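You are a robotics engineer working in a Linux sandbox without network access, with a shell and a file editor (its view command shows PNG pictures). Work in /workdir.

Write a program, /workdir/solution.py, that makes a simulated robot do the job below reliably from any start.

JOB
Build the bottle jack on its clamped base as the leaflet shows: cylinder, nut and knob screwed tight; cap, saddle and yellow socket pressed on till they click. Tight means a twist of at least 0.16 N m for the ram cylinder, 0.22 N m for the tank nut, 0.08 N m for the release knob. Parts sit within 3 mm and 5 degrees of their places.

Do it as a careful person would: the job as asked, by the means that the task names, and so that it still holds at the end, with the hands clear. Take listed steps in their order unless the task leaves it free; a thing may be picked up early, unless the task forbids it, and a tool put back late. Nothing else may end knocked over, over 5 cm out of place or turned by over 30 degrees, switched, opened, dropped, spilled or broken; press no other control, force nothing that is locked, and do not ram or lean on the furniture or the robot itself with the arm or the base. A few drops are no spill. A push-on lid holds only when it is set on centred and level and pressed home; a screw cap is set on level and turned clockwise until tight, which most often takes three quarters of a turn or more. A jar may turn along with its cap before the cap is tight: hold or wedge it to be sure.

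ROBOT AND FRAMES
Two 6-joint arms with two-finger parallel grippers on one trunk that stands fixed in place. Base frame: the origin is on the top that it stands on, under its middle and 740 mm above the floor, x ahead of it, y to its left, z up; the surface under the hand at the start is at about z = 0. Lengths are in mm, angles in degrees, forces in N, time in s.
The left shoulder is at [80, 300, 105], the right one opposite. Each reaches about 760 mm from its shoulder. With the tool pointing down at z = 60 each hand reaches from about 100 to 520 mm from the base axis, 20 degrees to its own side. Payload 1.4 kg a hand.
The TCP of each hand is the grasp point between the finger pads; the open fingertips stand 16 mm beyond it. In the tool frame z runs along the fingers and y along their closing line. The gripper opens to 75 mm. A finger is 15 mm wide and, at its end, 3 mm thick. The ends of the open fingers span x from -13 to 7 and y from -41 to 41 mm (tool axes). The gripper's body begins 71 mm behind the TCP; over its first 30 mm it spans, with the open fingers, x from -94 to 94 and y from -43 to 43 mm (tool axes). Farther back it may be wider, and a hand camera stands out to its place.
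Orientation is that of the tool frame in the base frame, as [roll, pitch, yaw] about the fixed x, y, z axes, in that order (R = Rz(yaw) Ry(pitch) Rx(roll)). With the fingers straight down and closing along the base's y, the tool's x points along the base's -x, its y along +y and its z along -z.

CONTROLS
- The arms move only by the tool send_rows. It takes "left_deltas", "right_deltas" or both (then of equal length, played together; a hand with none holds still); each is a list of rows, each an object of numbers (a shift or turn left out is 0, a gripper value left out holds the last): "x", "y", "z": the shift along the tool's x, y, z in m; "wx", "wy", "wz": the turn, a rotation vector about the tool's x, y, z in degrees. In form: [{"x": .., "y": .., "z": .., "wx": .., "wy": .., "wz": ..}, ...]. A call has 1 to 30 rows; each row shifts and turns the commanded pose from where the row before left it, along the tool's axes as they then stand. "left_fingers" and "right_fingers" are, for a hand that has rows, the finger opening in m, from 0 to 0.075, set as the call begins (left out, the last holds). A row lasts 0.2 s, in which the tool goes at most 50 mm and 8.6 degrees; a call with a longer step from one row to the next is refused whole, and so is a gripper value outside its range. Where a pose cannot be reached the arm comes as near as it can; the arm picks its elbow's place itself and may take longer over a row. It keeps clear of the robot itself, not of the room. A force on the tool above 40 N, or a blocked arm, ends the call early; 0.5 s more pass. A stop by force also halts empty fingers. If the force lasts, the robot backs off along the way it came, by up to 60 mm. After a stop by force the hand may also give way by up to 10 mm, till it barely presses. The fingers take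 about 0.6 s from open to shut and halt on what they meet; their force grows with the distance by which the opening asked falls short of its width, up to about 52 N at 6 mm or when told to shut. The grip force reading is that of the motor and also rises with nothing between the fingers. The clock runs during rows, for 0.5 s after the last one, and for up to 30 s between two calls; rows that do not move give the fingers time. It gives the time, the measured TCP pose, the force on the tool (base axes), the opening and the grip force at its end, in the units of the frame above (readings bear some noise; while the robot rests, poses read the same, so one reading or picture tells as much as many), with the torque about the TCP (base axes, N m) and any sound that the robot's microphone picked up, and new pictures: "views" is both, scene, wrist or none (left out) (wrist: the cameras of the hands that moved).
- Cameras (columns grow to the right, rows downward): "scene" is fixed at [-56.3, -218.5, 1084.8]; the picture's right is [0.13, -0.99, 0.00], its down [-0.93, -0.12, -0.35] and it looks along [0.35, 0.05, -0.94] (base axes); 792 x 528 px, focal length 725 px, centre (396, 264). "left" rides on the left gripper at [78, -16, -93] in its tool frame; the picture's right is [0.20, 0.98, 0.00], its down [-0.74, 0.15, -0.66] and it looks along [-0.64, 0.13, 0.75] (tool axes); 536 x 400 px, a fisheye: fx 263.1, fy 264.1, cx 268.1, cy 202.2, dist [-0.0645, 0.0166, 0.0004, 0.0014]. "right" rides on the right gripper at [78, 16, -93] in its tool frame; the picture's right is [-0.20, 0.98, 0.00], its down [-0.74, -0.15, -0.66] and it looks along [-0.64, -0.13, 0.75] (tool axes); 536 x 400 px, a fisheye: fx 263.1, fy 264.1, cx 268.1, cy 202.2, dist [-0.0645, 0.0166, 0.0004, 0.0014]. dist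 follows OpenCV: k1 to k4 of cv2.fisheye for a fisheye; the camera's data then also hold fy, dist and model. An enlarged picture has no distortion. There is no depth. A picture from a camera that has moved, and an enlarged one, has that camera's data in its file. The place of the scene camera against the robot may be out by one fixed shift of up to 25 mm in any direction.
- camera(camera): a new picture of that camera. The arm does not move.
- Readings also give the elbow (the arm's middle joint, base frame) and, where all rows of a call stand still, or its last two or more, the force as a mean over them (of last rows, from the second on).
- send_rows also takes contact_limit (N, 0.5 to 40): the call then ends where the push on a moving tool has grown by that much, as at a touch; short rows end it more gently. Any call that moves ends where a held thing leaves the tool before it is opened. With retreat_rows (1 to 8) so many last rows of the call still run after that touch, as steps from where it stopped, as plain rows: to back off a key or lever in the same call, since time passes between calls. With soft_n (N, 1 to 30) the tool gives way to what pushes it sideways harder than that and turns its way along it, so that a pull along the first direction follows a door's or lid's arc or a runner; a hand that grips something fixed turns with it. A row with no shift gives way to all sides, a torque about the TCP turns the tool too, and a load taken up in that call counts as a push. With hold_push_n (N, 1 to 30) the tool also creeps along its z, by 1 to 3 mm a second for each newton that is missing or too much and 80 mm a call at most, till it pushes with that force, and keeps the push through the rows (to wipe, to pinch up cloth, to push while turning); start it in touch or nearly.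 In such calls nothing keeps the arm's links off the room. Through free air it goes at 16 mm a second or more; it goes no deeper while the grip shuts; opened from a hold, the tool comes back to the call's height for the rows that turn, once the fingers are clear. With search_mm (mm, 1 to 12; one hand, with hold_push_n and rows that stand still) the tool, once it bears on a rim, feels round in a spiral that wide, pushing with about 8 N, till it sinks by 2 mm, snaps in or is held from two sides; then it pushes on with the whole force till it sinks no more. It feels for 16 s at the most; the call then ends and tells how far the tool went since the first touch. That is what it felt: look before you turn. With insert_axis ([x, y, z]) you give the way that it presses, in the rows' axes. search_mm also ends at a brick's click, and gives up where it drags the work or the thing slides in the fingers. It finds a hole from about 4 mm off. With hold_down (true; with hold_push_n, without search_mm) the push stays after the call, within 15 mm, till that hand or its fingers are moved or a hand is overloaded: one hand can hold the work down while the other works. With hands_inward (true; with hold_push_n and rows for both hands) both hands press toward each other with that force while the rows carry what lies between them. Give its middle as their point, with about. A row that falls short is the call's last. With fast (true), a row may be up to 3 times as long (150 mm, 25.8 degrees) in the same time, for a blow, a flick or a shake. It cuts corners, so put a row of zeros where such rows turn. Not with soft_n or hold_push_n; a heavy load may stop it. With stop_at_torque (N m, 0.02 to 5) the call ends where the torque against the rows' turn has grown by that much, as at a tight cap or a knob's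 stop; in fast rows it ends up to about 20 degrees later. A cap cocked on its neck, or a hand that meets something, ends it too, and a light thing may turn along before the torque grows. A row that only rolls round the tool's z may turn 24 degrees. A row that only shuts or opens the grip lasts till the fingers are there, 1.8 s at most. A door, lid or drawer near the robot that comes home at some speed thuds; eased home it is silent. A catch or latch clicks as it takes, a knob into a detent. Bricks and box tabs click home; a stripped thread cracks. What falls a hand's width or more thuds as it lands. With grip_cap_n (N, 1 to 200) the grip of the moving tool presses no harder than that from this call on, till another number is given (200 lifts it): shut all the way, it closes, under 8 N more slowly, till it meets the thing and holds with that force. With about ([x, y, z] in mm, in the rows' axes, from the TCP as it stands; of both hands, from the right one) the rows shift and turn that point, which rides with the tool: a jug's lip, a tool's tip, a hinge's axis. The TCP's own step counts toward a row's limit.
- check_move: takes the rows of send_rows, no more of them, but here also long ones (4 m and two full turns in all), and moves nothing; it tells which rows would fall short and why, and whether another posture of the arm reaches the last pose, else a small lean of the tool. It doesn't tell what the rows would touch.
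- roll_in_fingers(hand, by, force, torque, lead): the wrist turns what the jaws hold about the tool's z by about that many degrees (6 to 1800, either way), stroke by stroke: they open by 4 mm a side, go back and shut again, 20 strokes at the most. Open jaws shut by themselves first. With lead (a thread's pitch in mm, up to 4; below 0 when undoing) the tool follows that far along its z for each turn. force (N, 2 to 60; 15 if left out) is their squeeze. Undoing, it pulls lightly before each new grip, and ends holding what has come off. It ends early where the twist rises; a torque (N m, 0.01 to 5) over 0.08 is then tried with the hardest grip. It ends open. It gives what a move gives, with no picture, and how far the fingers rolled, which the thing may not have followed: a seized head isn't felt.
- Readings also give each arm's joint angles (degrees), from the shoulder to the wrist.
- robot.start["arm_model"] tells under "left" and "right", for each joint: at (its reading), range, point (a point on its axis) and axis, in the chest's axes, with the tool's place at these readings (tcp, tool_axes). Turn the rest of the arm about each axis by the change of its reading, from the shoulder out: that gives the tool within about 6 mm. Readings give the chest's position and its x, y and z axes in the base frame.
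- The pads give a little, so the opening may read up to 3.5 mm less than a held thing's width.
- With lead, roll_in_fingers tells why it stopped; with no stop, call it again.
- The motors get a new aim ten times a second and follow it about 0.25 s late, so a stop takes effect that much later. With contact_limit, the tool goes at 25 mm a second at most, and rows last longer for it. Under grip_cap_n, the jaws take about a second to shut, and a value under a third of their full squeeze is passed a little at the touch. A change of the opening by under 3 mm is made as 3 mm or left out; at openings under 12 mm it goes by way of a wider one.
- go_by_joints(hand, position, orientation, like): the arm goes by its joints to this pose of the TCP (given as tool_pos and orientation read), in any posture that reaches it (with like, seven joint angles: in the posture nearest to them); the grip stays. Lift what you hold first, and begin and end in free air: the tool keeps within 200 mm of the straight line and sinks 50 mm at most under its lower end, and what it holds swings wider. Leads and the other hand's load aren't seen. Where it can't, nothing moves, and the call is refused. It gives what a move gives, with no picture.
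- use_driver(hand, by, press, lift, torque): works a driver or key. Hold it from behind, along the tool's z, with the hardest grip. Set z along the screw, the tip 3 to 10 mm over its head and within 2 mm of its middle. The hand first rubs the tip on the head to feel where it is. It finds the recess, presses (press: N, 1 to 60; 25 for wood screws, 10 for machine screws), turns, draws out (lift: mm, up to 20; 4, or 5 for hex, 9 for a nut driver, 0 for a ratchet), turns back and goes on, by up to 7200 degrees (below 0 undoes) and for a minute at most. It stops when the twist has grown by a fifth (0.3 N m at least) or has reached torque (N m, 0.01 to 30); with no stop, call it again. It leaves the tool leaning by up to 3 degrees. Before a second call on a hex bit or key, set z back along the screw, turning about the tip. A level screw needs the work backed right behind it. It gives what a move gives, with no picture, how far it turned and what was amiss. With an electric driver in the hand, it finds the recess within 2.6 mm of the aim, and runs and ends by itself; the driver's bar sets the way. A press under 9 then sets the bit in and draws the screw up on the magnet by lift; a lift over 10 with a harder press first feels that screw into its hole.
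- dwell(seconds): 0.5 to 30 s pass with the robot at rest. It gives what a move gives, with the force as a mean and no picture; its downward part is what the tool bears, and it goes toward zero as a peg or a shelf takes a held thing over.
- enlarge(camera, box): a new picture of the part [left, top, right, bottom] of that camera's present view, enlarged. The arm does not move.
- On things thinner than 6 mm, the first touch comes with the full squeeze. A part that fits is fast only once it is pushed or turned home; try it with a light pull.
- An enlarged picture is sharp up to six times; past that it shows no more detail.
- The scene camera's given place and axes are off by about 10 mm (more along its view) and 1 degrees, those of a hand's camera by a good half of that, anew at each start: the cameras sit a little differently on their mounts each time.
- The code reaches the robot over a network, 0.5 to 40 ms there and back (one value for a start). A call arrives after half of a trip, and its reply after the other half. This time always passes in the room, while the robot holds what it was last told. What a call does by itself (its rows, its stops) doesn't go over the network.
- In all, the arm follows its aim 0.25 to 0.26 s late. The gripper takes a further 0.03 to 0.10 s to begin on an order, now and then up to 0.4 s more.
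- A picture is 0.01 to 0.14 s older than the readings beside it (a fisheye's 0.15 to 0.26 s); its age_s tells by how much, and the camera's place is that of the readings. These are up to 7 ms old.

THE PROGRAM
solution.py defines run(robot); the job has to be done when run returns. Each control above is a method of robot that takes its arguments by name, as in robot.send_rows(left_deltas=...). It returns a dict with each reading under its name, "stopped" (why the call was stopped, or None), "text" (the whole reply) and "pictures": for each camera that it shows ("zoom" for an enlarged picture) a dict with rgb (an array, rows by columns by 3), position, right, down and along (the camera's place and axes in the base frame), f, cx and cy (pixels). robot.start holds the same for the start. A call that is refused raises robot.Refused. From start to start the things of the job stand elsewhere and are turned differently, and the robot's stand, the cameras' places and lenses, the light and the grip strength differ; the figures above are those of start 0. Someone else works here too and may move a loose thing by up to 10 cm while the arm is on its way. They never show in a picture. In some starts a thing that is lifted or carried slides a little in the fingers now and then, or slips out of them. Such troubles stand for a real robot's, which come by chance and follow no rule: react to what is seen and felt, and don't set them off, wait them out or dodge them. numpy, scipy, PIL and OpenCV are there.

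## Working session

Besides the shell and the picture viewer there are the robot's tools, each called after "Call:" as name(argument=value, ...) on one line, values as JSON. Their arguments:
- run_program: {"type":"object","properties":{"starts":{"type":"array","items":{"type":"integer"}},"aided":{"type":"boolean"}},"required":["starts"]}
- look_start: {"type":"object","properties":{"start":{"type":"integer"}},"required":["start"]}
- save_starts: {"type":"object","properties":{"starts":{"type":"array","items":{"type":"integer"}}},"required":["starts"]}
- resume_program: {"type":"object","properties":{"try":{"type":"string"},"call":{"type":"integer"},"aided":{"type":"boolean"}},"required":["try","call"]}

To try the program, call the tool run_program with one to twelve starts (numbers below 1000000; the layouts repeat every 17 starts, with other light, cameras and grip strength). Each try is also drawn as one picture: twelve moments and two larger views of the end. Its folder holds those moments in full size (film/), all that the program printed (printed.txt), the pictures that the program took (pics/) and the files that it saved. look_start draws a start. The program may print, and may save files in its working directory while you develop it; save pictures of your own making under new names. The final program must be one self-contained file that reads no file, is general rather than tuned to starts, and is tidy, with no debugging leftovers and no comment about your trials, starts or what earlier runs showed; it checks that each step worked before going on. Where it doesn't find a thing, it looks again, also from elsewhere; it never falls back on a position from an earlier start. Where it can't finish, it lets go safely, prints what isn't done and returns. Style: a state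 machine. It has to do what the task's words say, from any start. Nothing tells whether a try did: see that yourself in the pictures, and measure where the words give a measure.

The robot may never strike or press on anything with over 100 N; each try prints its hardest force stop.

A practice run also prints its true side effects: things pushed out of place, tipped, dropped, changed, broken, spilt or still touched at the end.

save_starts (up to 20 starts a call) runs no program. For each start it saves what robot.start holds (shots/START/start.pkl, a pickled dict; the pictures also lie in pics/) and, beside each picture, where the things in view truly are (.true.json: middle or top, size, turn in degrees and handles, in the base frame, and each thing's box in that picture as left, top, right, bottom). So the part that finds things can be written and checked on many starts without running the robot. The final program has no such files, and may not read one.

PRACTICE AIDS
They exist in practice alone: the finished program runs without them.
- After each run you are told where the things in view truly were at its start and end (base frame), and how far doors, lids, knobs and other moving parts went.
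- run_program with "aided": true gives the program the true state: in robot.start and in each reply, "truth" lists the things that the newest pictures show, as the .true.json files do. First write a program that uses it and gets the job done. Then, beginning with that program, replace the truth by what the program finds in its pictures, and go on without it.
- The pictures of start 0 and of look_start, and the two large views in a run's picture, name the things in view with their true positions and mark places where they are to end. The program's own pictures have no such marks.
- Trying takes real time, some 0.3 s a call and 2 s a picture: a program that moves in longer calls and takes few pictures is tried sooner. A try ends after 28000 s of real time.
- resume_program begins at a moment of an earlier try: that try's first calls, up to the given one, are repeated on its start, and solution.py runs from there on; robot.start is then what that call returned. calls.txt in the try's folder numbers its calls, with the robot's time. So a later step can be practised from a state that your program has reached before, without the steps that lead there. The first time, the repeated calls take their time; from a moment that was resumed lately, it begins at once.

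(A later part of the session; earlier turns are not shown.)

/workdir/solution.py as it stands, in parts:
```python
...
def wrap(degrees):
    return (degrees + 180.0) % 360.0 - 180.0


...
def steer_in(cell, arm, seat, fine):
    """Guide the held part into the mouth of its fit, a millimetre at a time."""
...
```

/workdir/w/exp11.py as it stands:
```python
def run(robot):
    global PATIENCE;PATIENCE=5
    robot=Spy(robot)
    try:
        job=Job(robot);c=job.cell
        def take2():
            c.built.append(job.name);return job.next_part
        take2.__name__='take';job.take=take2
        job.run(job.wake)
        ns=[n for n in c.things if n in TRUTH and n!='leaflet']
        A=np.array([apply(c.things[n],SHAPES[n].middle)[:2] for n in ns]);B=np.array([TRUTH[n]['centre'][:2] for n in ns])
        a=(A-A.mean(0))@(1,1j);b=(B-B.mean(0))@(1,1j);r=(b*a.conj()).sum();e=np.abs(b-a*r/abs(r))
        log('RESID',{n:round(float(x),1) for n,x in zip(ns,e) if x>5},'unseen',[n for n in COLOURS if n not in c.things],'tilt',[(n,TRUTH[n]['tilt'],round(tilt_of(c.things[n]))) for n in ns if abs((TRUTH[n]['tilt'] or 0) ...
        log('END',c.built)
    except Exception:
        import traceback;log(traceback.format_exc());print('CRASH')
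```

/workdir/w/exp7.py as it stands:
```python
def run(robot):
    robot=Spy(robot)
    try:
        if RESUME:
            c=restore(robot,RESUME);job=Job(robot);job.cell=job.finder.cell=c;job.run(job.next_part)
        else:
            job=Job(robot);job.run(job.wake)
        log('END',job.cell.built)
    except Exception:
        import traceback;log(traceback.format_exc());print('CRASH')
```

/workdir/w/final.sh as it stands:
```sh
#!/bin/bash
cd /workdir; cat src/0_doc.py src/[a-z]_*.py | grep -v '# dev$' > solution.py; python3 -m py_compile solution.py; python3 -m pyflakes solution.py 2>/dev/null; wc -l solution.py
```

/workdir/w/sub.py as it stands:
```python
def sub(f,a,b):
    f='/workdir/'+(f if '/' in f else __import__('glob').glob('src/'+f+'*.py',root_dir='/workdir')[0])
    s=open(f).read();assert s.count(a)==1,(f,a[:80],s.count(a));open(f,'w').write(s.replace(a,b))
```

```bash
cd /workdir; sed -n 2295,2592p solution.py | cut -c1-200 | head -c 29900
```

```text
# ---------------------------------------------------------------------------
# Handling: take a part, set it on its seat, fasten it, let go
# ---------------------------------------------------------------------------

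def close_on(arm, name):
    """Shut the fingers on a part; if they meet its wider foot, try again a little higher."""
    start = arm.tool()
    for rise in (2, 3.5, 5, 6):
        width = arm.jaws(0, PARTS[name].squeeze)
        arm.forget_lag(1)
        if arm.grips(name):
            return
        arm.jaws(jaw_opening(name, arm.width))
        if width < arm.width:
            break
        arm.settle(raised(start, rise))
    raise Setback(f"the fingers did not close on the {name}")


def take(cell, name, hold):
    """Look at a part from close by and grip it."""
    arm, level = hold.arm, is_level(name, hold.part)
    arm.other().park()
    arm.width = hold.width
    arm.jaws(hold.opening(name))
    arm.travel(backed_off(hold.tool(), hold.way))
    for share, doubt in ((0.4, 5.0), (0.0, 1.5)):
        seen = cell.sight(arm.hand, name, hold.part, resting(doubt) + spreads(0, 0, 1.5, 2, 2, 0) * (not level))
        if seen is None:
            raise Setback(f"the {name} is not where it was")
        hold.part = cell.things[name] = seen
        if share:
            arm.settle(backed_off(hold.tool(), hold.way), tolerance=4, tries=2)
        arm.line(backed_off(hold.tool(), hold.way * share + unit(hold.way) * 2), step=8 if share else 3.5, lead=0.5)
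    arm.settle(hold.tool())
    close_on(arm, name)
    seen = cell.sight(arm.hand, name, hold.part, spreads(1, 1, 0.3, 0.7, 0.7, 3))
    arm.held, arm.grip = name, inv(arm.tool()) @ (hold.part if seen is None else seen)
    del cell.things[name]


def purchase(arm):
    """How many mm of the held part's length lie between the pads; 0 where it is held by its ends."""
    line = grip_lines(arm.held, False)[0]
    return pad_overlap(inv(arm.grip), line.contact) * (arm.width == line.width)


def lift(cell, arm, height):
    """Take over the held part's weight and draw it straight up; farther, if it has slid down meanwhile.

    If it has slid to the very fingertips, it is put back.
    """
    name, goal = arm.held, arm.carried(arm.q)[2] + height
    arm.load, home, least = PARTS[name].mass, arm.tool() @ arm.grip, min(5, purchase(arm) - 6)
    while height > 6:
        start = arm.tool()
        arm.press(start, 0)
        for level in [*np.linspace(0, height + 6, 6 if height > 20 else 2)[1:], height + 6, height + 6]:
            if (arm.tool() - start)[2, 3] < height:
                arm.nudge(raised(start, level), arm.grip[:3, 3])
            if arm.push() < -4 * FRICTION:
                let_go(cell, arm)
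                raise Setback(f"the {name} does not come free")
        reached = arm.carried(arm.q)[2]
        watch_grip(cell, arm, 1.5)
        if purchase(arm) < least:
            put_down(cell, arm, home)
            raise Setback(f"the {name} has slid to the fingertips")
        height = min(goal, reached) - arm.carried(arm.q)[2]


def watch_grip(cell, arm, doubt=0.0):
    """Make sure that the hand still has its part, and measure how far that has slid; a larger slip has to fit better."""
    if not arm.grips(arm.held):
        raise Setback(f"the {arm.held} has left the fingers")
    best = close = cell.sight_held(arm, 0.7)
    far = max(SHAPES[arm.held].radius / 3, 8) * (close[0] < 0.5)
    for slide, handicap in ((doubt, 0), (far, 0.06)):
        score, grip = cell.sight_held(arm, slide) if slide else best
        if score > best[0] + handicap:
            best = score, grip
    arm.grip = best[1]


def carry_over(cell, hold):
    """Carry the held part to over its next place, wherever in the fingers it has slid to."""
    arm, middle = hold.arm, SHAPES[hold.arm.held].middle
    slid = apply(hold.tool() @ arm.grip, middle) - apply(hold.part, middle)
    arm.travel(shifted(hold.tool(), hold.lift * EZ - slid * (norm(slid) > 5)))
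    if arm.push() > 1.5 * FRICTION:
        arm.relax()
    watch_grip(cell, arm, 2.5)


def find_seat(cell, camera, name):
    """The part's seat as a camera sees it from where it is."""
    part = PARTS[name]
    jack = cell.sight_jack(camera)
    jack = cell.rig.jack() if jack is None else jack
    seat = jack @ pose(part.seat)
    if part.onto != "jack":
        under = jack @ pose(PARTS[part.onto].seat)
        seen = cell.sight(camera, part.onto, under, spreads(0.5, 0.5, 0.3, 0.2, 0.2, 0.1))
        top = SHAPES[part.onto].high * EZ
        off = np.zeros(3) if seen is None else (apply(seen, top) - apply(under, top)) * (1, 1, 0)
        seat = shifted(seat, off * (norm(off) < 4))
    return seat


def find_on_seat(cell, name, camera=None):
    """Look for a part at its seat, from one side after another; gives how far it is off at each sighting."""
    part, eyes = PARTS[name], []
    cell.things.setdefault(name, cell.rig.jack() @ pose(part.seat))
    for _ in range(3):
        if eyes or camera is None:
            camera = cell.look_at(apply(cell.things[name], SHAPES[name].middle), (220, 280, 350), (45, 57, 68), name, eyes)
        eyes.append(cell.eye(camera))
        jack = cell.sight_jack(camera)
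        seat = (cell.rig.jack() if jack is None else jack) @ pose(part.seat)
        seen = cell.sight(camera, name, raised(seat, part.stop / 2), spreads(0.7, 0.7, 4, 2, 2, 12))
        if seen is not None:
            cell.things[name] = cell.rig.jack() @ pose(part.seat) @ inv(seat) @ seen
            yield twist_between(seat, seen)


def sits_right(name, off):
    """Whether a part is home, as far as the eye can tell. A catch that has taken leaves it no other place."""
    if PARTS[name].clicks:
        return norm(off[:3]) < 5 and norm(off[3:6 if name == "socket" else 5]) < 7
    return norm(off[:3] * (0.75, 0.75, 1)) < 2.3 and norm(off[3:5]) < 4


def tool_over(arm, seat, height):
    """The tool pose that puts the held part straight over its seat, at about the tool's present heading."""
    lying = inv(seat) @ arm.tool() @ arm.grip
    turn = 0.0 if arm.held == "socket" else heading(lying[:3, 0])
    return seat @ pose(height * EZ) @ spin(turn) @ inv(arm.grip)


def height_over(arm, seat):
    return (inv(seat) @ arm.tool() @ arm.grip)[2, 3]


def lower(arm, seat, height, step):
    """Bring the held part down its seat's axis, correcting its course at each step."""
    while True:
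        now = height_over(arm, seat)
        arm.nudge(tool_over(arm, seat, max(height, now - step)), arm.grip[:3, 3])
        if arm.push() > 2.5 * FRICTION:
            arm.relax()
            raise Setback(f"the {arm.held} meets something on its way down")
        if now - step <= height:
            return


def steer_in(cell, arm, seat, fine):
    """Guide the held part into the mouth of its fit, a millimetre at a time."""
    for _ in range(24):
        off = (inv(seat) @ arm.tool() @ arm.grip)[:3, 3]
        if off[2] < fine - 3 or arm.push() > 3.5:
            break
        astray = norm(off[:2]) > 0.6 and fine < off[2] < fine + 2.5
        arm.nudge(tool_over(arm, seat, off[2] - 1.3 * (not astray)), arm.grip[:3, 3])


def sink(arm, seat):
    """Let the held part down along whatever guides it, till it rests."""
    for _ in range(40):
        height = height_over(arm, seat)
        if arm.push() > FRICTION or height < -8:
            return
        arm.line(raised(arm.tool(), -np.clip(height / 3, 2, 10)), 6, lead=np.array([0.8, 0.8, 1, 1, 1, 1]))


def wiggle(arm, seat, radius):
    """Rub the held part round on the rim that it rests on, so that it finds its fit."""
    middle = tool_over(arm, seat, height_over(arm, seat))
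    angles = np.linspace(0, 4 * math.pi, 25)
    radii = radius * np.minimum(1.4 * np.sin(angles / 4), 1)
    aims = [arm.aim_for(shifted(middle, (r * math.cos(a), r * math.sin(a), 0)), 2.5) for a, r in zip(angles, radii)]
    arm.send(glide(arm.aim, aims[0], 6) + aims[1:])
    arm.press(tool_over(arm, seat, height_over(arm, seat)), 0)


def set_on(cell, name, hold):
    """Carry the held part over its seat and let it down into it; gives the seat as seen."""
    arm, part = hold.arm, PARTS[name]
    carry_over(cell, hold)
    seat = find_seat(cell, arm.hand, name)
    ends = np.array([tool_over(arm, seat, height) for height in (8 * (name == "seal"), part.clear + 8)])
    if arm.margin(ends).min() < -1 or arm.clearance(ends, hand_spheres(arm.width)).min() < -1.5:
        raise Setback(f"the {name} has slid too far in the fingers")
    lower(arm, seat, part.clear + 8, 10)
    lower(arm, seat, (part.fine if part.onto == "jack" else part.clear) + 5, 20)
    watch_grip(cell, arm)
    seat = find_seat(cell, arm.hand, name)
    if height_over(arm, seat) > part.fine + 9:
        lower(arm, seat, part.fine + 5, 7)
    steer_in(cell, arm, seat, part.fine)
    for radius in (2, 3, 4, 5.5, 7, 4, None) if name == "ram" else (2, 3, 4, 3, None):
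        sink(arm, seat)
        _, arm.grip = cell.sight_held(arm, 1)
        tips = -apply(inv(arm.grip), 16 * EZ)[2] * (name == "seal")
        if height_over(arm, seat) < max(part.stop, tips) + max(2, part.fine / 12):
            return seat
        if radius:
            wiggle(arm, seat, radius)
    raise Setback(f"the {name} does not go onto its seat")


def put_down(cell, arm, place):
    """Lower the held part to a place right under it and leave it there."""
    start = (arm.tool() - tool_over(arm, place, 0))[2, 3]
    for height in [height for height in (12, 7, 4, *np.arange(2.5, -12, -1.5)) if height < max(start, 5)]:
        arm.nudge(raised(tool_over(arm, place, 0), height), arm.grip[:3, 3])
        if arm.push() > (4 if height < 5 else 2 * FRICTION):
            break
    let_go(cell, arm)


def set_down(cell, hold):
    carry_over(cell, hold)
    put_down(cell, hold.arm, hold.part)


def screw(arm, seat, sweep, free):
    """Turn the held part clockwise, stroke by stroke, till it has twice taken well over its torque.

    After the first `free` degrees it goes in short steps, and the torque is read after each.
    """
    name, part = arm.held, PARTS[arm.held]
    sweep -= sweep % (360 // part.yaws)
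    arm.load, height = 0.0, height_over(arm, seat)
    height = max(height, part.stop if height > part.stop - 2 else 0)
    home, tight = tool_over(arm, seat, 0), 0

    def turned(angles):
        return [seat @ spin(-a) @ inv(seat) @ raised(home, max(height - part.pitch * a / 360, 0)) for a in angles]

    for _ in range(int((part.stop / part.pitch + 3) * 360 / sweep)):
        angle = 0
        while angle < sweep and tight < 2:
            angles = steps(angle, min(max(free, angle + (7.5 if tight else 15)), sweep), 6)
            aims = [arm.aim_for(T, 2.5) for T in turned(angles)]
            arm.send(glide(arm.aim, aims[0], 6) * int(angle == 0) + aims[1:], rest=0)
            angle = angles[-1]
            tight += arm.twist() > part.torque + 0.05 and arm.twist(5) > part.torque + 0.11
        arm.relax()
        arm.jaws(jaw_opening(name, arm.width))
        height, free = height - part.pitch * angle / 360, free - angle
        aims = [arm.aim_for(raised(T, 0.5)) for T in turned(steps(angle, 0, 7.5))]
        arm.send(glide(arm.aim, aims[1], 6) + aims[2:], rest=1)
        if tight == 2:
            return
        arm.settle(turned([0])[0], 1.4, 3)
        close_on(arm, name)
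    raise Setback(f"the {name} does not get tight")


def steps(start, end, step):
    return np.linspace(start, end, math.ceil(abs(end - start) / step) + 1)


def click(cell, arm, seat):
    """Press the held part straight down, harder and harder, till it is heard to snap on.

    A part that has slid down beside its catch is rubbed round between the presses, till the catch takes it.
    """
    beside = height_over(arm, seat) < PARTS[arm.held].stop - 4
    for force in range(6, 17 if beside else 33, 2):
        if beside and 6 < force < 14 and not cell.clicked:
            wiggle(arm, seat, force - 5)
        if not cell.clicked:
            arm.press(tool_over(arm, seat, height_over(arm, seat)), force)
        if cell.clicked:
            return
        if height_over(arm, seat) < -10:
            break
    arm.relax()
    raise Setback(f"the {arm.held} does not click")


def let_go(cell, arm):
    """Leave the held part where it rests, and draw the hand back."""
    name = arm.held
    arm.load = 0.0
    arm.relax()
    cell.things[name] = arm.tool() @ arm.grip
    arm.jaws(jaw_opening(name, arm.width))
    arm.held = None
    arm.withdraw()


# ---------------------------------------------------------------------------
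# The state machine. Each state does its step and names the next one; a step
# that does not work out raises a Setback, which leads to `recover`.
# ---------------------------------------------------------------------------
```

```bash
cd /workdir; cat > w/lint.py <<'E'
import ast,builtins,re,symtable,collections
src=open('/workdir/solution.py').read();t=ast.parse(src)
top=symtable.symtable(src,'s','exec');G={s.get_name() for s in top.get_symbols() if s.is_assigned() or s.is_imported() or s.is_namespace()}
def walk(tb):
    for s in tb.get_symbols():
        if s.is_global() and s.is_referenced() and s.get_name() not in G and not hasattr(builtins,s.get_name()):print('UNDEF',s.get_name(),tb.get_name())
    for c in tb.get_children():walk(c)
walk(top)
words=collections.Counter(re.findall(r'\w+',src))
for g in G:
    if words[g]<2:print('unused',g)
for n in ast.walk(t):
    if isinstance(n,ast.FunctionDef):
        if words[n.name]<2:print('unused fn',n.name)
        loads={m.id for m in ast.walk(n) if isinstance(m,ast.Name) and isinstance(m.ctx,ast.Load)}
        for m in ast.walk(n):
            if isinstance(m,ast.Name) and isinstance(m.ctx,ast.Store) and m.id not in loads and m.id!='_':print('unused local',n.name,m.id)
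        for a in n.args.args:
            if a.arg not in loads and a.arg!='self':print('unused arg',n.name,a.arg)
st={m.attr for m in ast.walk(t) if isinstance(m,ast.Attribute) and isinstance(m.ctx,ast.Store)};ld={m.attr for m in ast.walk(t) if isinstance(m,ast.Attribute) and isinstance(m.ctx,ast.Load)}
print('attrs never read',st-ld)
print('longest',max(map(len,src.splitlines())),[w for w in('dev','TODO','truth','open','pickle','start0') if words[w]])
E
python3 w/lint.py; grep -n "\bopen\b" solution.py; cp solution.py w/final_v1.py
```

```text
unused wrap
unused fn wrap
unused arg steer_in cell
attrs never read set()
longest 142 ['open']
2129:        """The clearance of the pending grasps, with the jaws open and shut; a little of it is left within the robot's berth."""
2193:        """How wide to open the jaws on the way in: amply, unless something stands close by."""
```

```bash
cd /workdir/w; grep -n "wrap(" dev.py exp7.py exp9.py exp11.py off.py lib.py | head; python3 - <<'E'
from sub import sub
sub('a_geom','''def wrap(degrees):
    return (degrees + 180.0) % 360.0 - 180.0


''','')
sub('k_work','def steer_in(cell, arm, seat, fine):','def steer_in(arm, seat, fine):')
sub('k_work','steer_in(cell, arm, seat, part.fine)','steer_in(arm, seat, part.fine)')
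sub('i_plan','''        depths = {"seal": (9.5, 13.5, 14.4), "cylinder": (0, 6), "tank": (0, 6), "plunger": (4, 10.5, 12, 13.4)}.get(name, (2, 7, 10.5, 12.5))''',
'''        depths = {"seal": (9.5, 13.5, 14.4), "cylinder": (0, 6), "tank": (0, 6),
                  "plunger": (4, 10.5, 12, 13.4)}.get(name, (2, 7, 10.5, 12.5))''')
E
cd ..; grep -n "wrap(" src/*; w/final.sh; python3 w/lint.py; cp solution.py w/final_v1.py
```

```text
2802 solution.py
attrs never read set()
longest 137 ['open']
```

Call:
run_program(starts=[227,228,229,230,231,232,233,234,235,236,237,238])

```text
start 227: the program ran to its end; ended at 1552 s after 983 calls; force stops 0; side effects: none; picture: runs/042_start227/film.png
truly, at the start (base frame, mm): tank seal middle [278.0, -222.0, 14.0], turned -68.0 degrees; jack ram middle [283.0, 209.0, 77.0], turned -90.0 degrees; oil tank middle [481.0, 207.0, 50.0], turned 62.0 degrees; pump plunger middle [225.0, 209.0, 36.0], turned -90.0 degrees; overload valve cap middle [326.0, -237.0, 11.0], turned 71.0 degrees; release knob middle [272.0, -57.0, 17.0], turned 75.0 degrees; ram cylinder middle [310.0, 372.0, 56.0], turned 106.0 degrees; tank nut middle [535.0, 337.0, 12.0], turned 135.0 degrees; jack saddle middle [512.0, 99.0, 8.0], turned 45.0 degrees; handle socket middle [174.0, 4.0, 16.0], turned -172.0 degrees; tube rack middle [290.0, 209.0, 13.0], turned -90.0 degrees; seal rest middle [278.0, -222.0, 6.0], turned -68.0 degrees; valve stand middle [430.0, -150.0, 11.0], turned -90.0 degrees; leaflet middle [599.0, -186.0, 133.0], turned -95.0 degrees
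truly, at the end (base frame, mm): tank seal middle [374.0, 86.0, 20.0], turned 0.0 degrees; jack ram middle [374.0, 86.0, 89.0], turned -105.0 degrees; oil tank middle [375.0, 86.0, 72.0], turned 46.0 degrees; pump plunger middle [372.0, -6.0, 54.0], turned -120.0 degrees; overload valve cap middle [408.0, 36.0, 32.0], turned 100.0 degrees; release knob middle [334.0, 36.0, 39.0], turned 88.0 degrees; ram cylinder middle [374.0, 86.0, 74.0], turned 75.0 degrees; tank nut middle [374.0, 86.0, 133.0], turned 131.0 degrees; jack saddle middle [374.0, 86.0, 160.0], turned 44.0 degrees; handle socket middle [379.0, -6.0, 90.0], turned -90.0 degrees; seal rest middle [277.0, -222.0, 6.0], turned -68.0 degrees; tube rack middle [290.0, 209.0, 13.0], turned -90.0 degrees
take: the knob is not where it was
The jack is built.

start 228: the program ran to its end; ended at 1694 s after 960 calls; force stops 0; side effects: none; picture: runs/042_start228/film.png
truly, at the start (base frame, mm): tank seal middle [248.0, -266.0, 14.0], turned -71.0 degrees; jack ram middle [398.0, 215.0, 77.0], turned -106.0 degrees; oil tank middle [264.0, 346.0, 50.0], turned -97.0 degrees; pump plunger middle [342.0, 231.0, 36.0], turned -106.0 degrees; overload valve cap middle [138.0, -107.0, 8.0], turned 178.0 degrees; release knob middle [140.0, -55.0, 17.0], turned 75.0 degrees; ram cylinder middle [445.0, 31.0, 56.0], turned -154.0 degrees; tank nut middle [210.0, 183.0, 12.0], turned -89.0 degrees; jack saddle middle [305.0, -145.0, 8.0], turned -178.0 degrees; handle socket middle [20.0, -138.0, 16.0], turned -17.0 degrees; tube rack middle [405.0, 213.0, 13.0], turned -106.0 degrees; leaflet middle [534.0, -219.0, 133.0], turned -91.0 degrees; valve stand middle [380.0, -150.0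, 11.0], turned -90.0 degrees; seal rest middle [248.0, -266.0, 6.0], turned -71.0 degrees
truly, at the end (base frame, mm): tank seal middle [324.0, 87.0, 20.0], turned -29.0 degrees; jack ram middle [324.0, 86.0, 89.0], turned -135.0 degrees; oil tank middle [324.0, 86.0, 72.0], turned 154.0 degrees; pump plunger middle [322.0, -6.0, 54.0], turned -135.0 degrees; overload valve cap middle [358.0, 36.0, 32.0], turned -138.0 degrees; ram cylinder middle [324.0, 86.0, 74.0], turned -138.0 degrees; tank nut middle [324.0, 86.0, 133.0], turned 11.0 degrees; jack saddle middle [324.0, 86.0, 160.0], turned -148.0 degrees; handle socket middle [329.0, -6.0, 90.0], turned -90.0 degrees; seal rest middle [248.0, -266.0, 6.0], turned -71.0 degrees
The jack is built.

start 229: the program ran to its end; ended at 1405 s after 898 calls; force stops 0; side effects: none; picture: runs/042_start229/film.png
truly, at the start (base frame, mm): tank seal middle [243.0, -230.0, 14.0], turned -126.0 degrees; jack ram middle [406.0, 132.0, 77.0], turned -94.0 degrees; oil tank middle [333.0, 353.0, 50.0], turned -5.0 degrees; pump plunger middle [348.0, 135.0, 36.0], turned -94.0 degrees; overload valve cap middle [421.0, -114.0, 8.0], turned -178.0 degrees; release knob middle [245.0, 41.0, 9.0], turned -109.0 degrees; ram cylinder middle [440.0, 304.0, 56.0], turned 49.0 degrees; tank nut middle [153.0, 125.0, 12.0], turned 98.0 degrees; jack saddle middle [166.0, -38.0, 8.0], turned -58.0 degrees; handle socket middle [145.0, -100.0, 16.0], turned 67.0 degrees; valve stand middle [380.0, -200.0, 11.0], turned -90.0 degrees; leaflet middle [575.0, -297.0, 133.0], turned -94.0 degrees; tube rack middle [413.0, 131.0, 13.0], turned -94.0 degrees; seal rest middle [243.0, -230.0, 6.0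], turned -126.0 degrees
truly, at the end (base frame, mm): tank seal middle [324.0, 36.0, 20.0], turned -150.0 degrees; jack ram middle [324.0, 36.0, 89.0], turned -107.0 degrees; oil tank middle [325.0, 36.0, 72.0], turned -66.0 degrees; pump plunger middle [322.0, -56.0, 54.0], turned -105.0 degrees; overload valve cap middle [358.0, -14.0, 32.0], turned -163.0 degrees; release knob middle [284.0, -14.0, 39.0], turned 120.0 degrees; ram cylinder middle [324.0, 36.0, 74.0], turned 22.0 degrees; tank nut middle [324.0, 36.0, 133.0], turned 175.0 degrees; jack saddle middle [324.0, 36.0, 160.0], turned -27.0 degrees; handle socket middle [329.0, -56.0, 90.0], turned -90.0 degrees; seal rest middle [243.0, -230.0, 6.0], turned -126.0 degrees
The jack is built.

start 230: the program ran to its end; ended at 1461 s after 911 calls; force stops 0; side effects: none; picture: runs/042_start230/film.png
truly, at the start (base frame, mm): tank seal middle [161.0, -93.0, 14.0], turned -105.0 degrees; jack ram middle [372.0, 432.0, 77.0], turned -105.0 degrees; oil tank middle [368.0, 593.0, 50.0], turned 179.0 degrees; pump plunger middle [316.0, 447.0, 36.0], turned -105.0 degrees; overload valve cap middle [324.0, -54.0, 8.0], turned 33.0 degrees; release knob middle [164.0, 88.0, 17.0], turned 28.0 degrees; ram cylinder middle [535.0, 213.0, 56.0], turned -154.0 degrees; tank nut middle [526.0, 304.0, 12.0], turned 122.0 degrees; jack saddle middle [337.0, 44.0, 8.0], turned 3.0 degrees; handle socket middle [325.0, -228.0, 16.0], turned -116.0 degrees; leaflet middle [592.0, -185.0, 133.0], turned -94.0 degrees; tube rack middle [379.0, 430.0, 13.0], turned -105.0 degrees; valve stand middle [430.0, 0.0, 11.0], turned -90.0 degrees; seal rest middle [161.0, -93.0, 6.0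], turned -105.0 degrees
truly, at the end (base frame, mm): jack ram middle [374.0, 236.0, 89.0], turned -134.0 degrees; oil tank middle [375.0, 237.0, 72.0], turned 120.0 degrees; pump plunger middle [372.0, 144.0, 54.0], turned -165.0 degrees; overload valve cap middle [408.0, 186.0, 32.0], turned 167.0 degrees; ram cylinder middle [374.0, 236.0, 74.0], turned -121.0 degrees; tank nut middle [374.0, 236.0, 133.0], turned 160.0 degrees; jack saddle middle [374.0, 236.0, 160.0], turned 32.0 degrees; handle socket middle [380.0, 144.0, 90.0], turned -90.0 degrees; tube rack middle [379.0, 430.0, 13.0], turned -105.0 degrees
The jack is built.

start 231: the program ran to its end; ended at 1557 s after 962 calls; force stops 0; side effects: none; picture: runs/042_start231/film.png
truly, at the start (base frame, mm): tank seal middle [238.0, -100.0, 14.0], turned -102.0 degrees; jack ram middle [359.0, 374.0, 77.0], turned -79.0 degrees; oil tank middle [508.0, 558.0, 50.0], turned -13.0 degrees; pump plunger middle [302.0, 363.0, 36.0], turned -79.0 degrees; overload valve cap middle [495.0, -42.0, 8.0], turned -68.0 degrees; release knob middle [271.0, 171.0, 17.0], turned -144.0 degrees; ram cylinder middle [207.0, 524.0, 56.0], turned 140.0 degrees; tank nut middle [173.0, 301.0, 12.0], turned -80.0 degrees; jack saddle middle [150.0, -11.0, 8.0], turned -149.0 degrees; handle socket middle [90.0, 128.0, 16.0], turned 96.0 degrees; tube rack middle [366.0, 375.0, 13.0], turned -79.0 degrees; seal rest middle [238.0, -100.0, 6.0], turned -102.0 degrees; valve stand middle [430.0, 0.0, 11.0], turned -90.0 degrees; leaflet middle [640.0, -80.0, 133.0], turned -85.0 degrees
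truly, at the end (base frame, mm): tank seal middle [373.0, 236.0, 20.0], turned -15.0 degrees; jack ram middle [374.0, 236.0, 89.0], turned -105.0 degrees; oil tank middle [375.0, 236.0, 72.0], turned -27.0 degrees; pump plunger middle [372.0, 144.0, 54.0], turned -120.0 degrees; overload valve cap middle [408.0, 186.0, 32.0], turned -52.0 degrees; release knob middle [334.0, 186.0, 39.0], turned -127.0 degrees; ram cylinder middle [374.0, 236.0, 74.0], turned 95.0 degrees; tank nut middle [374.0, 236.0, 133.0], turned 161.0 degrees; jack saddle middle [374.0, 236.0, 160.0], turned -88.0 degrees; handle socket middle [379.0, 144.0, 90.0], turned -90.0 degrees; tube rack middle [366.0, 375.0, 13.0], turned -79.0 degrees
take: the tank is not where it was
The jack is built.

start 232: the program ran to its end; ended at 1667 s after 1022 calls; force stops 0; side effects: none; picture: runs/042_start232/film.png
truly, at the start (base frame, mm): tank seal middle [305.0, -400.0, 14.0], turned -97.0 degrees; jack ram middle [397.0, 150.0, 77.0], turned -96.0 degrees; oil tank middle [164.0, 151.0, 50.0], turned -14.0 degrees; pump plunger middle [339.0, 156.0, 36.0], turned -96.0 degrees; overload valve cap middle [272.0, -52.0, 8.0], turned 97.0 degrees; release knob middle [338.0, -286.0, 17.0], turned 34.0 degrees; ram cylinder middle [210.0, -63.0, 56.0], turned -19.0 degrees; tank nut middle [212.0, 64.0, 12.0], turned -157.0 degrees; jack saddle middle [331.0, -218.0, 8.0], turned 114.0 degrees; handle socket middle [485.0, 13.0, 16.0], turned -52.0 degrees; valve stand middle [430.0, -250.0, 11.0], turned -90.0 degrees; tube rack middle [404.0, 149.0, 13.0], turned -96.0 degrees; seal rest middle [305.0, -400.0, 6.0], turned -97.0 degrees; leaflet middle [608.0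, -281.0, 133.0], turned -97.0 degrees
truly, at the end (base frame, mm): tank seal middle [374.0, -14.0, 20.0], turned 90.0 degrees; jack ram middle [374.0, -14.0, 89.0], turned -119.0 degrees; oil tank middle [374.0, -13.0, 72.0], turned -44.0 degrees; pump plunger middle [372.0, -106.0, 54.0], turned -120.0 degrees; overload valve cap middle [408.0, -64.0, 32.0], turned 143.0 degrees; release knob middle [334.0, -64.0, 39.0], turned 80.0 degrees; tank nut middle [374.0, -14.0, 133.0], turned -156.0 degrees; jack saddle middle [374.0, -14.0, 160.0], turned 129.0 degrees; handle socket middle [379.0, -106.0, 90.0], turned -90.0 degrees; seal rest middle [305.0, -400.0, 6.0], turned -97.0 degrees
The jack is built.

start 233: the program ran to its end; ended at 1513 s after 944 calls; force stops 0; side effects: none; picture: runs/042_start233/film.png
truly, at the start (base frame, mm): tank seal middle [277.0, -324.0, 14.0], turned -86.0 degrees; jack ram middle [282.0, 139.0, 77.0], turned -73.0 degrees; oil tank middle [184.0, -58.0, 50.0], turned -169.0 degrees; pump plunger middle [226.0, 122.0, 36.0], turned -73.0 degrees; overload valve cap middle [440.0, -374.0, 8.0], turned 158.0 degrees; release knob middle [406.0, -420.0, 17.0], turned -67.0 degrees; ram cylinder middle [403.0, 20.0, 56.0], turned -36.0 degrees; tank nut middle [509.0, 217.0, 12.0], turned 94.0 degrees; jack saddle middle [247.0, -237.0, 8.0], turned -118.0 degrees; handle socket middle [477.0, -69.0, 16.0], turned -112.0 degrees; valve stand middle [380.0, -300.0, 11.0], turned -90.0 degrees; seal rest middle [277.0, -324.0, 6.0], turned -86.0 degrees; tube rack middle [288.0, 142.0, 13.0], turned -73.0 degrees; leaflet middle [593.0, -401.0, 133.0], turned -86.0 degrees
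truly, at the end (base frame, mm): tank seal middle [323.0, -64.0, 20.0], turned -15.0 degrees; jack ram middle [324.0, -64.0, 89.0], turned -90.0 degrees; oil tank middle [324.0, -65.0, 72.0], turned -153.0 degrees; pump plunger middle [322.0, -156.0, 54.0], turned -120.0 degrees; overload valve cap middle [358.0, -114.0, 32.0], turned -81.0 degrees; release knob middle [284.0, -114.0, 39.0], turned -6.0 degrees; ram cylinder middle [324.0, -64.0, 74.0], turned -5.0 degrees; tank nut middle [324.0, -64.0, 133.0], turned 115.0 degrees; jack saddle middle [324.0, -64.0, 160.0], turned -131.0 degrees; handle socket middle [328.0, -156.0, 90.0], turned -90.0 degrees; seal rest middle [277.0, -324.0, 6.0], turned -86.0 degrees; valve stand middle [380.0, -300.0, 11.0], turned -90.0 degrees
The jack is built.

start 234: the program ran to its end; ended at 1403 s after 912 calls; force stops 0; side effects: none; picture: runs/042_start234/film.png
truly, at the start (base frame, mm): tank seal middle [227.0, -352.0, 14.0], turned -60.0 degrees; jack ram middle [304.0, 145.0, 77.0], turned -85.0 degrees; oil tank middle [91.0, 55.0, 50.0], turned 160.0 degrees; pump plunger middle [246.0, 140.0, 36.0], turned -85.0 degrees; overload valve cap middle [213.0, 1.0, 8.0], turned 83.0 degrees; release knob middle [234.0, -215.0, 17.0], turned 53.0 degrees; ram cylinder middle [294.0, 333.0, 56.0], turned 96.0 degrees; tank nut middle [565.0, 202.0, 12.0], turned -168.0 degrees; jack saddle middle [428.0, 16.0, 8.0], turned 66.0 degrees; handle socket middle [248.0, -470.0, 16.0], turned 71.0 degrees; valve stand middle [380.0, -250.0, 11.0], turned -90.0 degrees; leaflet middle [592.0, -312.0, 133.0], turned -94.0 degrees; tube rack middle [311.0, 146.0, 13.0], turned -85.0 degrees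; seal rest middle [227.0, -352.0, 6.0], turned -60.0 degrees
truly, at the end (base frame, mm): tank seal middle [324.0, -14.0, 20.0], turned 31.0 degrees; jack ram middle [324.0, -14.0, 89.0], turned -107.0 degrees; oil tank middle [324.0, -13.0, 72.0], turned 116.0 degrees; pump plunger middle [322.0, -106.0, 54.0], turned -120.0 degrees; overload valve cap middle [358.0, -64.0, 32.0], turned 70.0 degrees; release knob middle [284.0, -64.0, 39.0], turned 54.0 degrees; ram cylinder middle [324.0, -14.0, 74.0], turned 68.0 degrees; tank nut middle [324.0, -14.0, 133.0], turned 175.0 degrees; jack saddle middle [324.0, -14.0, 160.0], turned 53.0 degrees; handle socket middle [330.0, -106.0, 90.0], turned -90.0 degrees; seal rest middle [227.0, -352.0, 6.0], turned -60.0 degrees
The jack is built.

start 235: the program ran to its end; ended at 104 s after 148 calls; force stops 0; side effects: none; picture: runs/042_start235/film.png
truly, at the start (base frame, mm): tank seal middle [325.0, -295.0, 14.0], turned -103.0 degrees; jack ram middle [350.0, 281.0, 77.0], turned -111.0 degrees; oil tank middle [378.0, 454.0, 50.0], turned -98.0 degrees; pump plunger middle [296.0, 302.0, 36.0], turned -111.0 degrees; release knob middle [228.0, -187.0, 17.0], turned 80.0 degrees; ram cylinder middle [430.0, 51.0, 56.0], turned 111.0 degrees; tank nut middle [194.0, 117.0, 12.0], turned 155.0 degrees; jack saddle middle [401.0, -239.0, 8.0], turned 0.0 degrees; handle socket middle [433.0, -39.0, 16.0], turned 176.0 degrees; tube rack middle [357.0, 278.0, 13.0], turned -111.0 degrees; seal rest middle [325.0, -295.0, 6.0], turned -103.0 degrees; valve stand middle [380.0, -150.0, 11.0], turned -90.0 degrees; leaflet middle [614.0, -211.0, 133.0], turned -89.0 degrees
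truly, at the end (base frame, mm): tank seal middle [325.0, -295.0, 14.0], turned -103.0 degrees; jack ram middle [350.0, 281.0, 77.0], turned -111.0 degrees; oil tank middle [378.0, 454.0, 50.0], turned -98.0 degrees; pump plunger middle [296.0, 302.0, 36.0], turned -111.0 degrees; ram cylinder middle [430.0, 51.0, 56.0], turned 111.0 degrees; tank nut middle [194.0, 117.0, 12.0], turned 155.0 degrees; jack saddle middle [401.0, -239.0, 8.0], turned 0.0 degrees; handle socket middle [433.0, -39.0, 16.0], turned 176.0 degrees; seal rest middle [325.0, -295.0, 6.0], turned -103.0 degrees; tube rack middle [357.0, 278.0, 13.0], turned -111.0 degrees
find_jack: the jack's base is not to be seen
find_jack: the jack's base is not to be seen
find_jack: the jack's base is not to be seen
find_jack: the jack's base is not to be seen
find_jack: the jack's base is not to be seen
find_jack: the jack's base is not to be seen
find_jack: the jack's base is not to be seen
find_jack: the jack's base is not to be seen
find_jack: the jack's base is not to be seen
find_jack: the jack's base is not to be seen
find_jack: the jack's base is not to be seen
find_jack: the jack's base is not to be seen
Not done: knob, cap, seal, cylinder, ram, tank, nut, saddle, plunger, socket

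start 236: the program ran to its end; ended at 1751 s after 1091 calls; force stops 0; side effects: none; picture: runs/042_start236/film.png
truly, at the start (base frame, mm): tank seal middle [330.0, -296.0, 14.0], turned -102.0 degrees; jack ram middle [425.0, 219.0, 77.0], turned -76.0 degrees; oil tank middle [413.0, 422.0, 50.0], turned -31.0 degrees; pump plunger middle [368.0, 205.0, 36.0], turned -76.0 degrees; overload valve cap middle [361.0, -106.0, 8.0], turned -43.0 degrees; release knob middle [450.0, -106.0, 17.0], turned 6.0 degrees; ram cylinder middle [482.0, -50.0, 56.0], turned -94.0 degrees; tank nut middle [158.0, 332.0, 12.0], turned 29.0 degrees; jack saddle middle [170.0, -154.0, 8.0], turned -97.0 degrees; handle socket middle [245.0, 91.0, 16.0], turned 172.0 degrees; tube rack middle [432.0, 220.0, 13.0], turned -76.0 degrees; seal rest middle [330.0, -296.0, 6.0], turned -102.0 degrees; valve stand middle [430.0, -200.0, 11.0], turned -90.0 degrees; leaflet middle [616.0, -364.0, 133.0], turned -89.0 degrees
truly, at the end (base frame, mm): tank seal middle [374.0, 35.0, 20.0], turned -60.0 degrees; jack ram middle [374.0, 36.0, 89.0], turned -106.0 degrees; oil tank middle [375.0, 35.0, 72.0], turned -92.0 degrees; pump plunger middle [372.0, -56.0, 54.0], turned -105.0 degrees; overload valve cap middle [408.0, -14.0, 32.0], turned 78.0 degrees; release knob middle [334.0, -14.0, 39.0], turned 141.0 degrees; ram cylinder middle [374.0, 36.0, 74.0], turned -34.0 degrees; tank nut middle [374.0, 36.0, 133.0], turned 146.0 degrees; jack saddle middle [374.0, 36.0, 160.0], turned 55.0 degrees; handle socket middle [380.0, -56.0, 90.0], turned -90.0 degrees; seal rest middle [330.0, -296.0, 6.0], turned -102.0 degrees
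take: the nut is not where it was
carry: stopped in row 14 (left hand): the held thing left the tool; the commanded pose is now the measured one
The jack is built.

start 237: the program ran to its end; ended at 1449 s after 913 calls; force stops 0; side effects: none; picture: runs/042_start237/film.png
truly, at the start (base frame, mm): tank seal middle [336.0, -587.0, 14.0], turned -104.0 degrees; jack ram middle [464.0, -117.0, 77.0], turned -68.0 degrees; oil tank middle [132.0, -1.0, 50.0], turned -28.0 degrees; pump plunger middle [411.0, -139.0, 36.0], turned -68.0 degrees; overload valve cap middle [227.0, -358.0, 8.0], turned 155.0 degrees; release knob middle [477.0, -268.0, 17.0], turned -67.0 degrees; ram cylinder middle [174.0, -209.0, 56.0], turned 60.0 degrees; tank nut middle [230.0, -288.0, 12.0], turned 93.0 degrees; jack saddle middle [258.0, -482.0, 8.0], turned -162.0 degrees; handle socket middle [557.0, -295.0, 16.0], turned 52.0 degrees; tube rack middle [471.0, -114.0, 13.0], turned -68.0 degrees; valve stand middle [430.0, -500.0, 11.0], turned -90.0 degrees; seal rest middle [336.0, -587.0, 6.0], turned -104.0 degrees; leaflet middle [588.0, -573.0, 133.0], turned -93.0 degrees
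truly, at the end (base frame, mm): tank seal middle [375.0, -264.0, 20.0], turned 0.0 degrees; jack ram middle [374.0, -264.0, 89.0], turned -90.0 degrees; oil tank middle [375.0, -264.0, 72.0], turned -105.0 degrees; pump plunger middle [372.0, -356.0, 54.0], turned -105.0 degrees; overload valve cap middle [408.0, -314.0, 32.0], turned -86.0 degrees; release knob middle [334.0, -314.0, 39.0], turned -53.0 degrees; tank nut middle [374.0, -264.0, 133.0], turned 176.0 degrees; jack saddle middle [374.0, -264.0, 160.0], turned -103.0 degrees; handle socket middle [379.0, -356.0, 90.0], turned -90.0 degrees; seal rest middle [336.0, -587.0, 6.0], turned -104.0 degrees; valve stand middle [430.0, -500.0, 11.0], turned -90.0 degrees
The jack is built.

start 238: the program ran to its end; ended at 1440 s after 903 calls; force stops 0; side effects: none; picture: runs/042_start238/film.png
truly, at the start (base frame, mm): tank seal middle [282.0, -246.0, 14.0], turned -81.0 degrees; jack ram middle [345.0, 170.0, 77.0], turned -59.0 degrees; oil tank middle [410.0, 345.0, 50.0], turned -23.0 degrees; pump plunger middle [295.0, 140.0, 36.0], turned -59.0 degrees; overload valve cap middle [285.0, -39.0, 8.0], turned 4.0 degrees; release knob middle [260.0, -119.0, 17.0], turned 131.0 degrees; ram cylinder middle [442.0, -23.0, 56.0], turned 68.0 degrees; tank nut middle [113.0, 35.0, 12.0], turned -74.0 degrees; jack saddle middle [210.0, -67.0, 8.0], turned 104.0 degrees; handle socket middle [484.0, 89.0, 16.0], turned -169.0 degrees; valve stand middle [430.0, -200.0, 11.0], turned -90.0 degrees; tube rack middle [351.0, 174.0, 13.0], turned -59.0 degrees; seal rest middle [282.0, -246.0, 6.0], turned -81.0 degrees; leaflet middle [599.0, -386.0, 133.0], turned -84.0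 degrees
truly, at the end (base frame, mm): tank seal middle [374.0, 35.0, 20.0], turned 120.0 degrees; jack ram middle [374.0, 36.0, 89.0], turned -74.0 degrees; oil tank middle [374.0, 36.0, 72.0], turned -67.0 degrees; pump plunger middle [372.0, -56.0, 54.0], turned -90.0 degrees; overload valve cap middle [408.0, -14.0, 32.0], turned -9.0 degrees; release knob middle [334.0, -14.0, 39.0], turned 132.0 degrees; ram cylinder middle [374.0, 36.0, 74.0], turned 85.0 degrees; tank nut middle [374.0, 36.0, 133.0], turned 10.0 degrees; jack saddle middle [374.0, 36.0, 160.0], turned 136.0 degrees; handle socket middle [379.0, -55.0, 90.0], turned -90.0 degrees; seal rest middle [282.0, -246.0, 6.0], turned -81.0 degrees; tube rack middle [351.0, 173.0, 13.0], turned -59.0 degrees
The jack is built.
```

View /workdir/runs/042_start235/film.png

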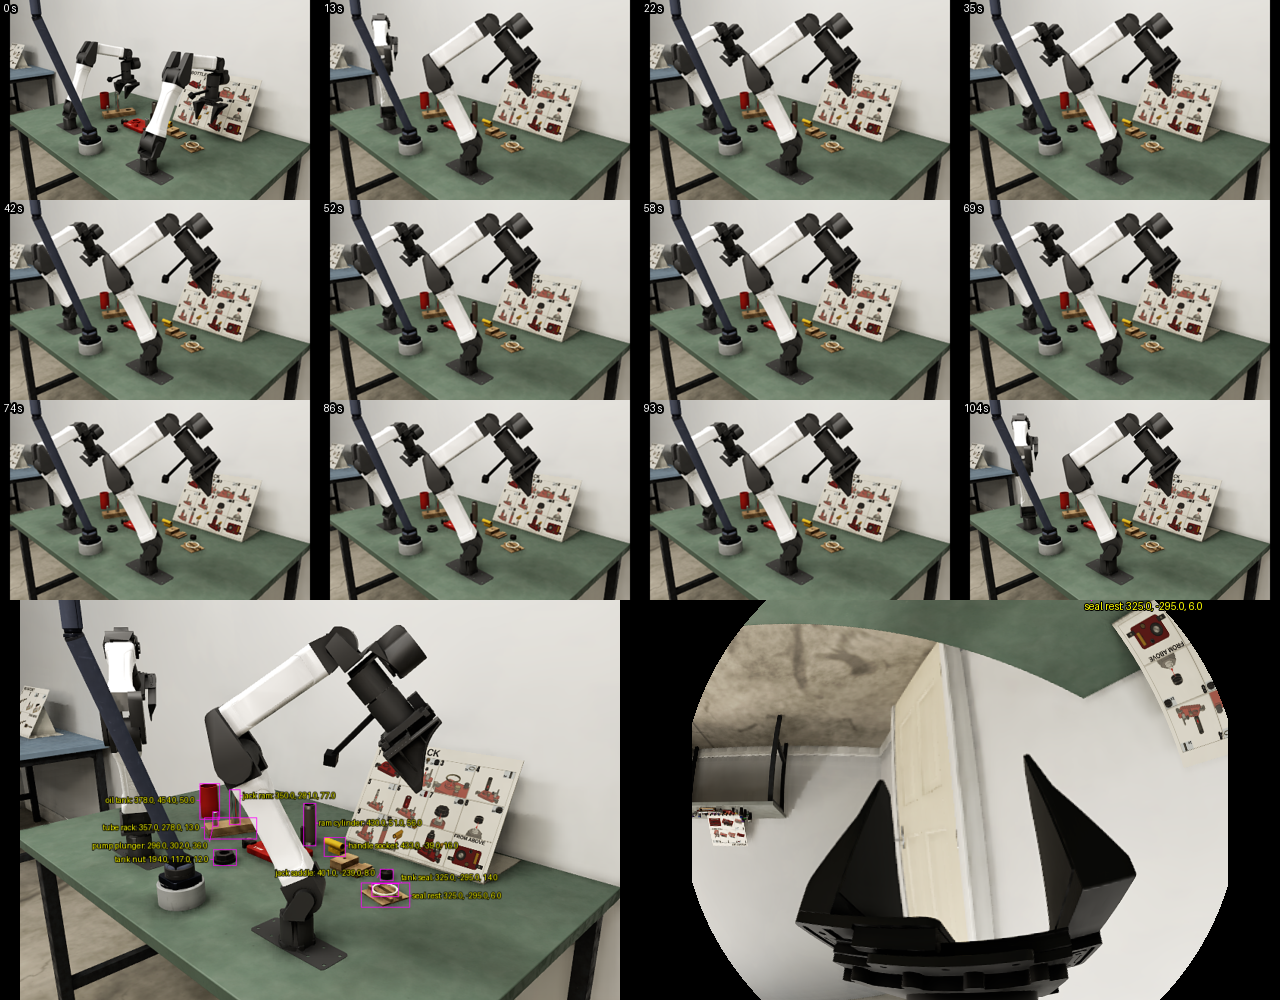

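```bash
cd /workdir; head -40 runs/042_start235/calls.txt | cut -c1-170; awk '{print $3,$4}' runs/042_start235/calls.txt | cut -c1-30| sort | uniq -c | sort -rn | head; ls runs/042_start235 runs/042_start235/pics | head -20; cat w/off.py
```

```text
1 3.8 s send_rows
2 7.5 s send_rows
3 10.4 s send_rows
4 13.4 s send_rows
5 13.4 s enlarge
6 13.7 s enlarge
7 14.1 s enlarge
8 14.5 s enlarge
9 14.9 s enlarge
10 15.3 s enlarge
11 21.8 s send_rows
12 21.8 s enlarge
13 22.2 s enlarge
14 22.6 s enlarge
15 23.0 s enlarge
16 24.8 s dwell
17 24.8 s enlarge
18 25.1 s enlarge
19 25.5 s enlarge
20 25.9 s enlarge
21 26.3 s enlarge
22 26.7 s enlarge
23 28.4 s send_rows
24 28.4 s enlarge
25 28.8 s enlarge
26 29.2 s enlarge
27 29.6 s enlarge
28 31.4 s dwell
29 31.4 s enlarge
30 31.8 s enlarge
31 32.2 s enlarge
32 32.6 s enlarge
33 32.9 s enlarge
34 33.3 s enlarge
35 35.1 s send_rows
36 35.1 s enlarge
37 35.5 s enlarge
38 35.9 s enlarge
39 36.3 s enlarge
40 38.1 s dwell
    120 s enlarge
     17 s send_rows
     11 s dwell
runs/042_start235:
calls.txt
film
film.png
pics
printed.txt
solution.py

runs/042_start235/pics:
000_left.json
000_left.png
000_right.json
000_right.png
000_scene.json
000_scene.png
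007_zoom.json
007_zoom.png
008_zoom.json
008_zoom.png
009_zoom.json
from lib import *
import json
def load_state(run,tag):
    d=pickle.load(open(glob.glob(f'/workdir/runs/{run}*/state_{tag}.pkl')[0],'rb'))
    recs={};f=open(glob.glob(f'/workdir/runs/{run}*/rec.pkl')[0],'rb')
    try:
        while 1: r=pickle.load(f);recs[r[0]]=r
    except EOFError: pass
    return d,recs
def make_cell(d,recs,call):
    reply={'pictures':d['lenses'],'text':''}
    last={}
    for h in HANDS:
        r=[v for k,v in recs.items() if k<=call and v[1]==h][-1];last[h]=r
        reply[h+'_tool_pos']=r[3][:3,3];reply[h+'_orientation']=Rotation.from_matrix(r[3][:3,:3]).as_euler('xyz',degrees=True);reply[h+'_gripper_width']=75
    class R: start=reply
    c=Cell(R);r=c.rig;r.mounts,r.x,r.mean,r.cov=d['mounts'],d['x'],d['mean'],d['cov'];c.things,c.built=dict(d['things']),d['built']
    for e,st,f in d['s']:
        s=None
        if st: s=Stance(st['hand'],st['q']);s.__dict__.update(st)
        r.sightings.append(dict(expect=getattr(r,e),stance=s,fit=f,x=None))
    for h,a in c.arms.items():
        a.aim,a.load,a.held=last[h][2],last[h][6],last[h][7]
    return c
def pics_by_call(run):
    d=glob.glob(f'/workdir/runs/{run}*')[0]
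    calls=[int(l.split()[0]) for l in open(d+'/calls.txt') if 'enlarge' in l]
    return dict(zip(calls,sorted(glob.glob(d+'/pics/*_zoom.png'),key=lambda f:int(os.path.basename(f).split('_')[0]))))
def load_pic(f,c=None,hand=None,sharpest=math.inf):
    j=json.load(open(f[:-3]+'json'));j['rgb']=cv2.imread(f)[:,:,::-1];p=Picture(j,sharpest,c.casts[hand] if c else np.zeros(3,np.float32))
    if c:
        p.camera,p.stance=hand,c.stance(hand)
        p.robot=np.vstack([MAST]+[link_spheres(h,a.q)[0,:12] if h==hand else a.body() for h,a in c.arms.items()])
    return p
def why_tight(c,a,T):
    names=list(c.obstacles());T=np.array(T);print('margin',a.margin(T),'unknown',c.unknown_height())
    g0=a.clearance(T,a.spheres(),names);print('self',g0)
    for n in names:
        g=a.clearance(T,a.spheres(),[m for m in names if m!=n])
        if ((g<g0-.01)&(g<30)).any(): print(n,g)
```

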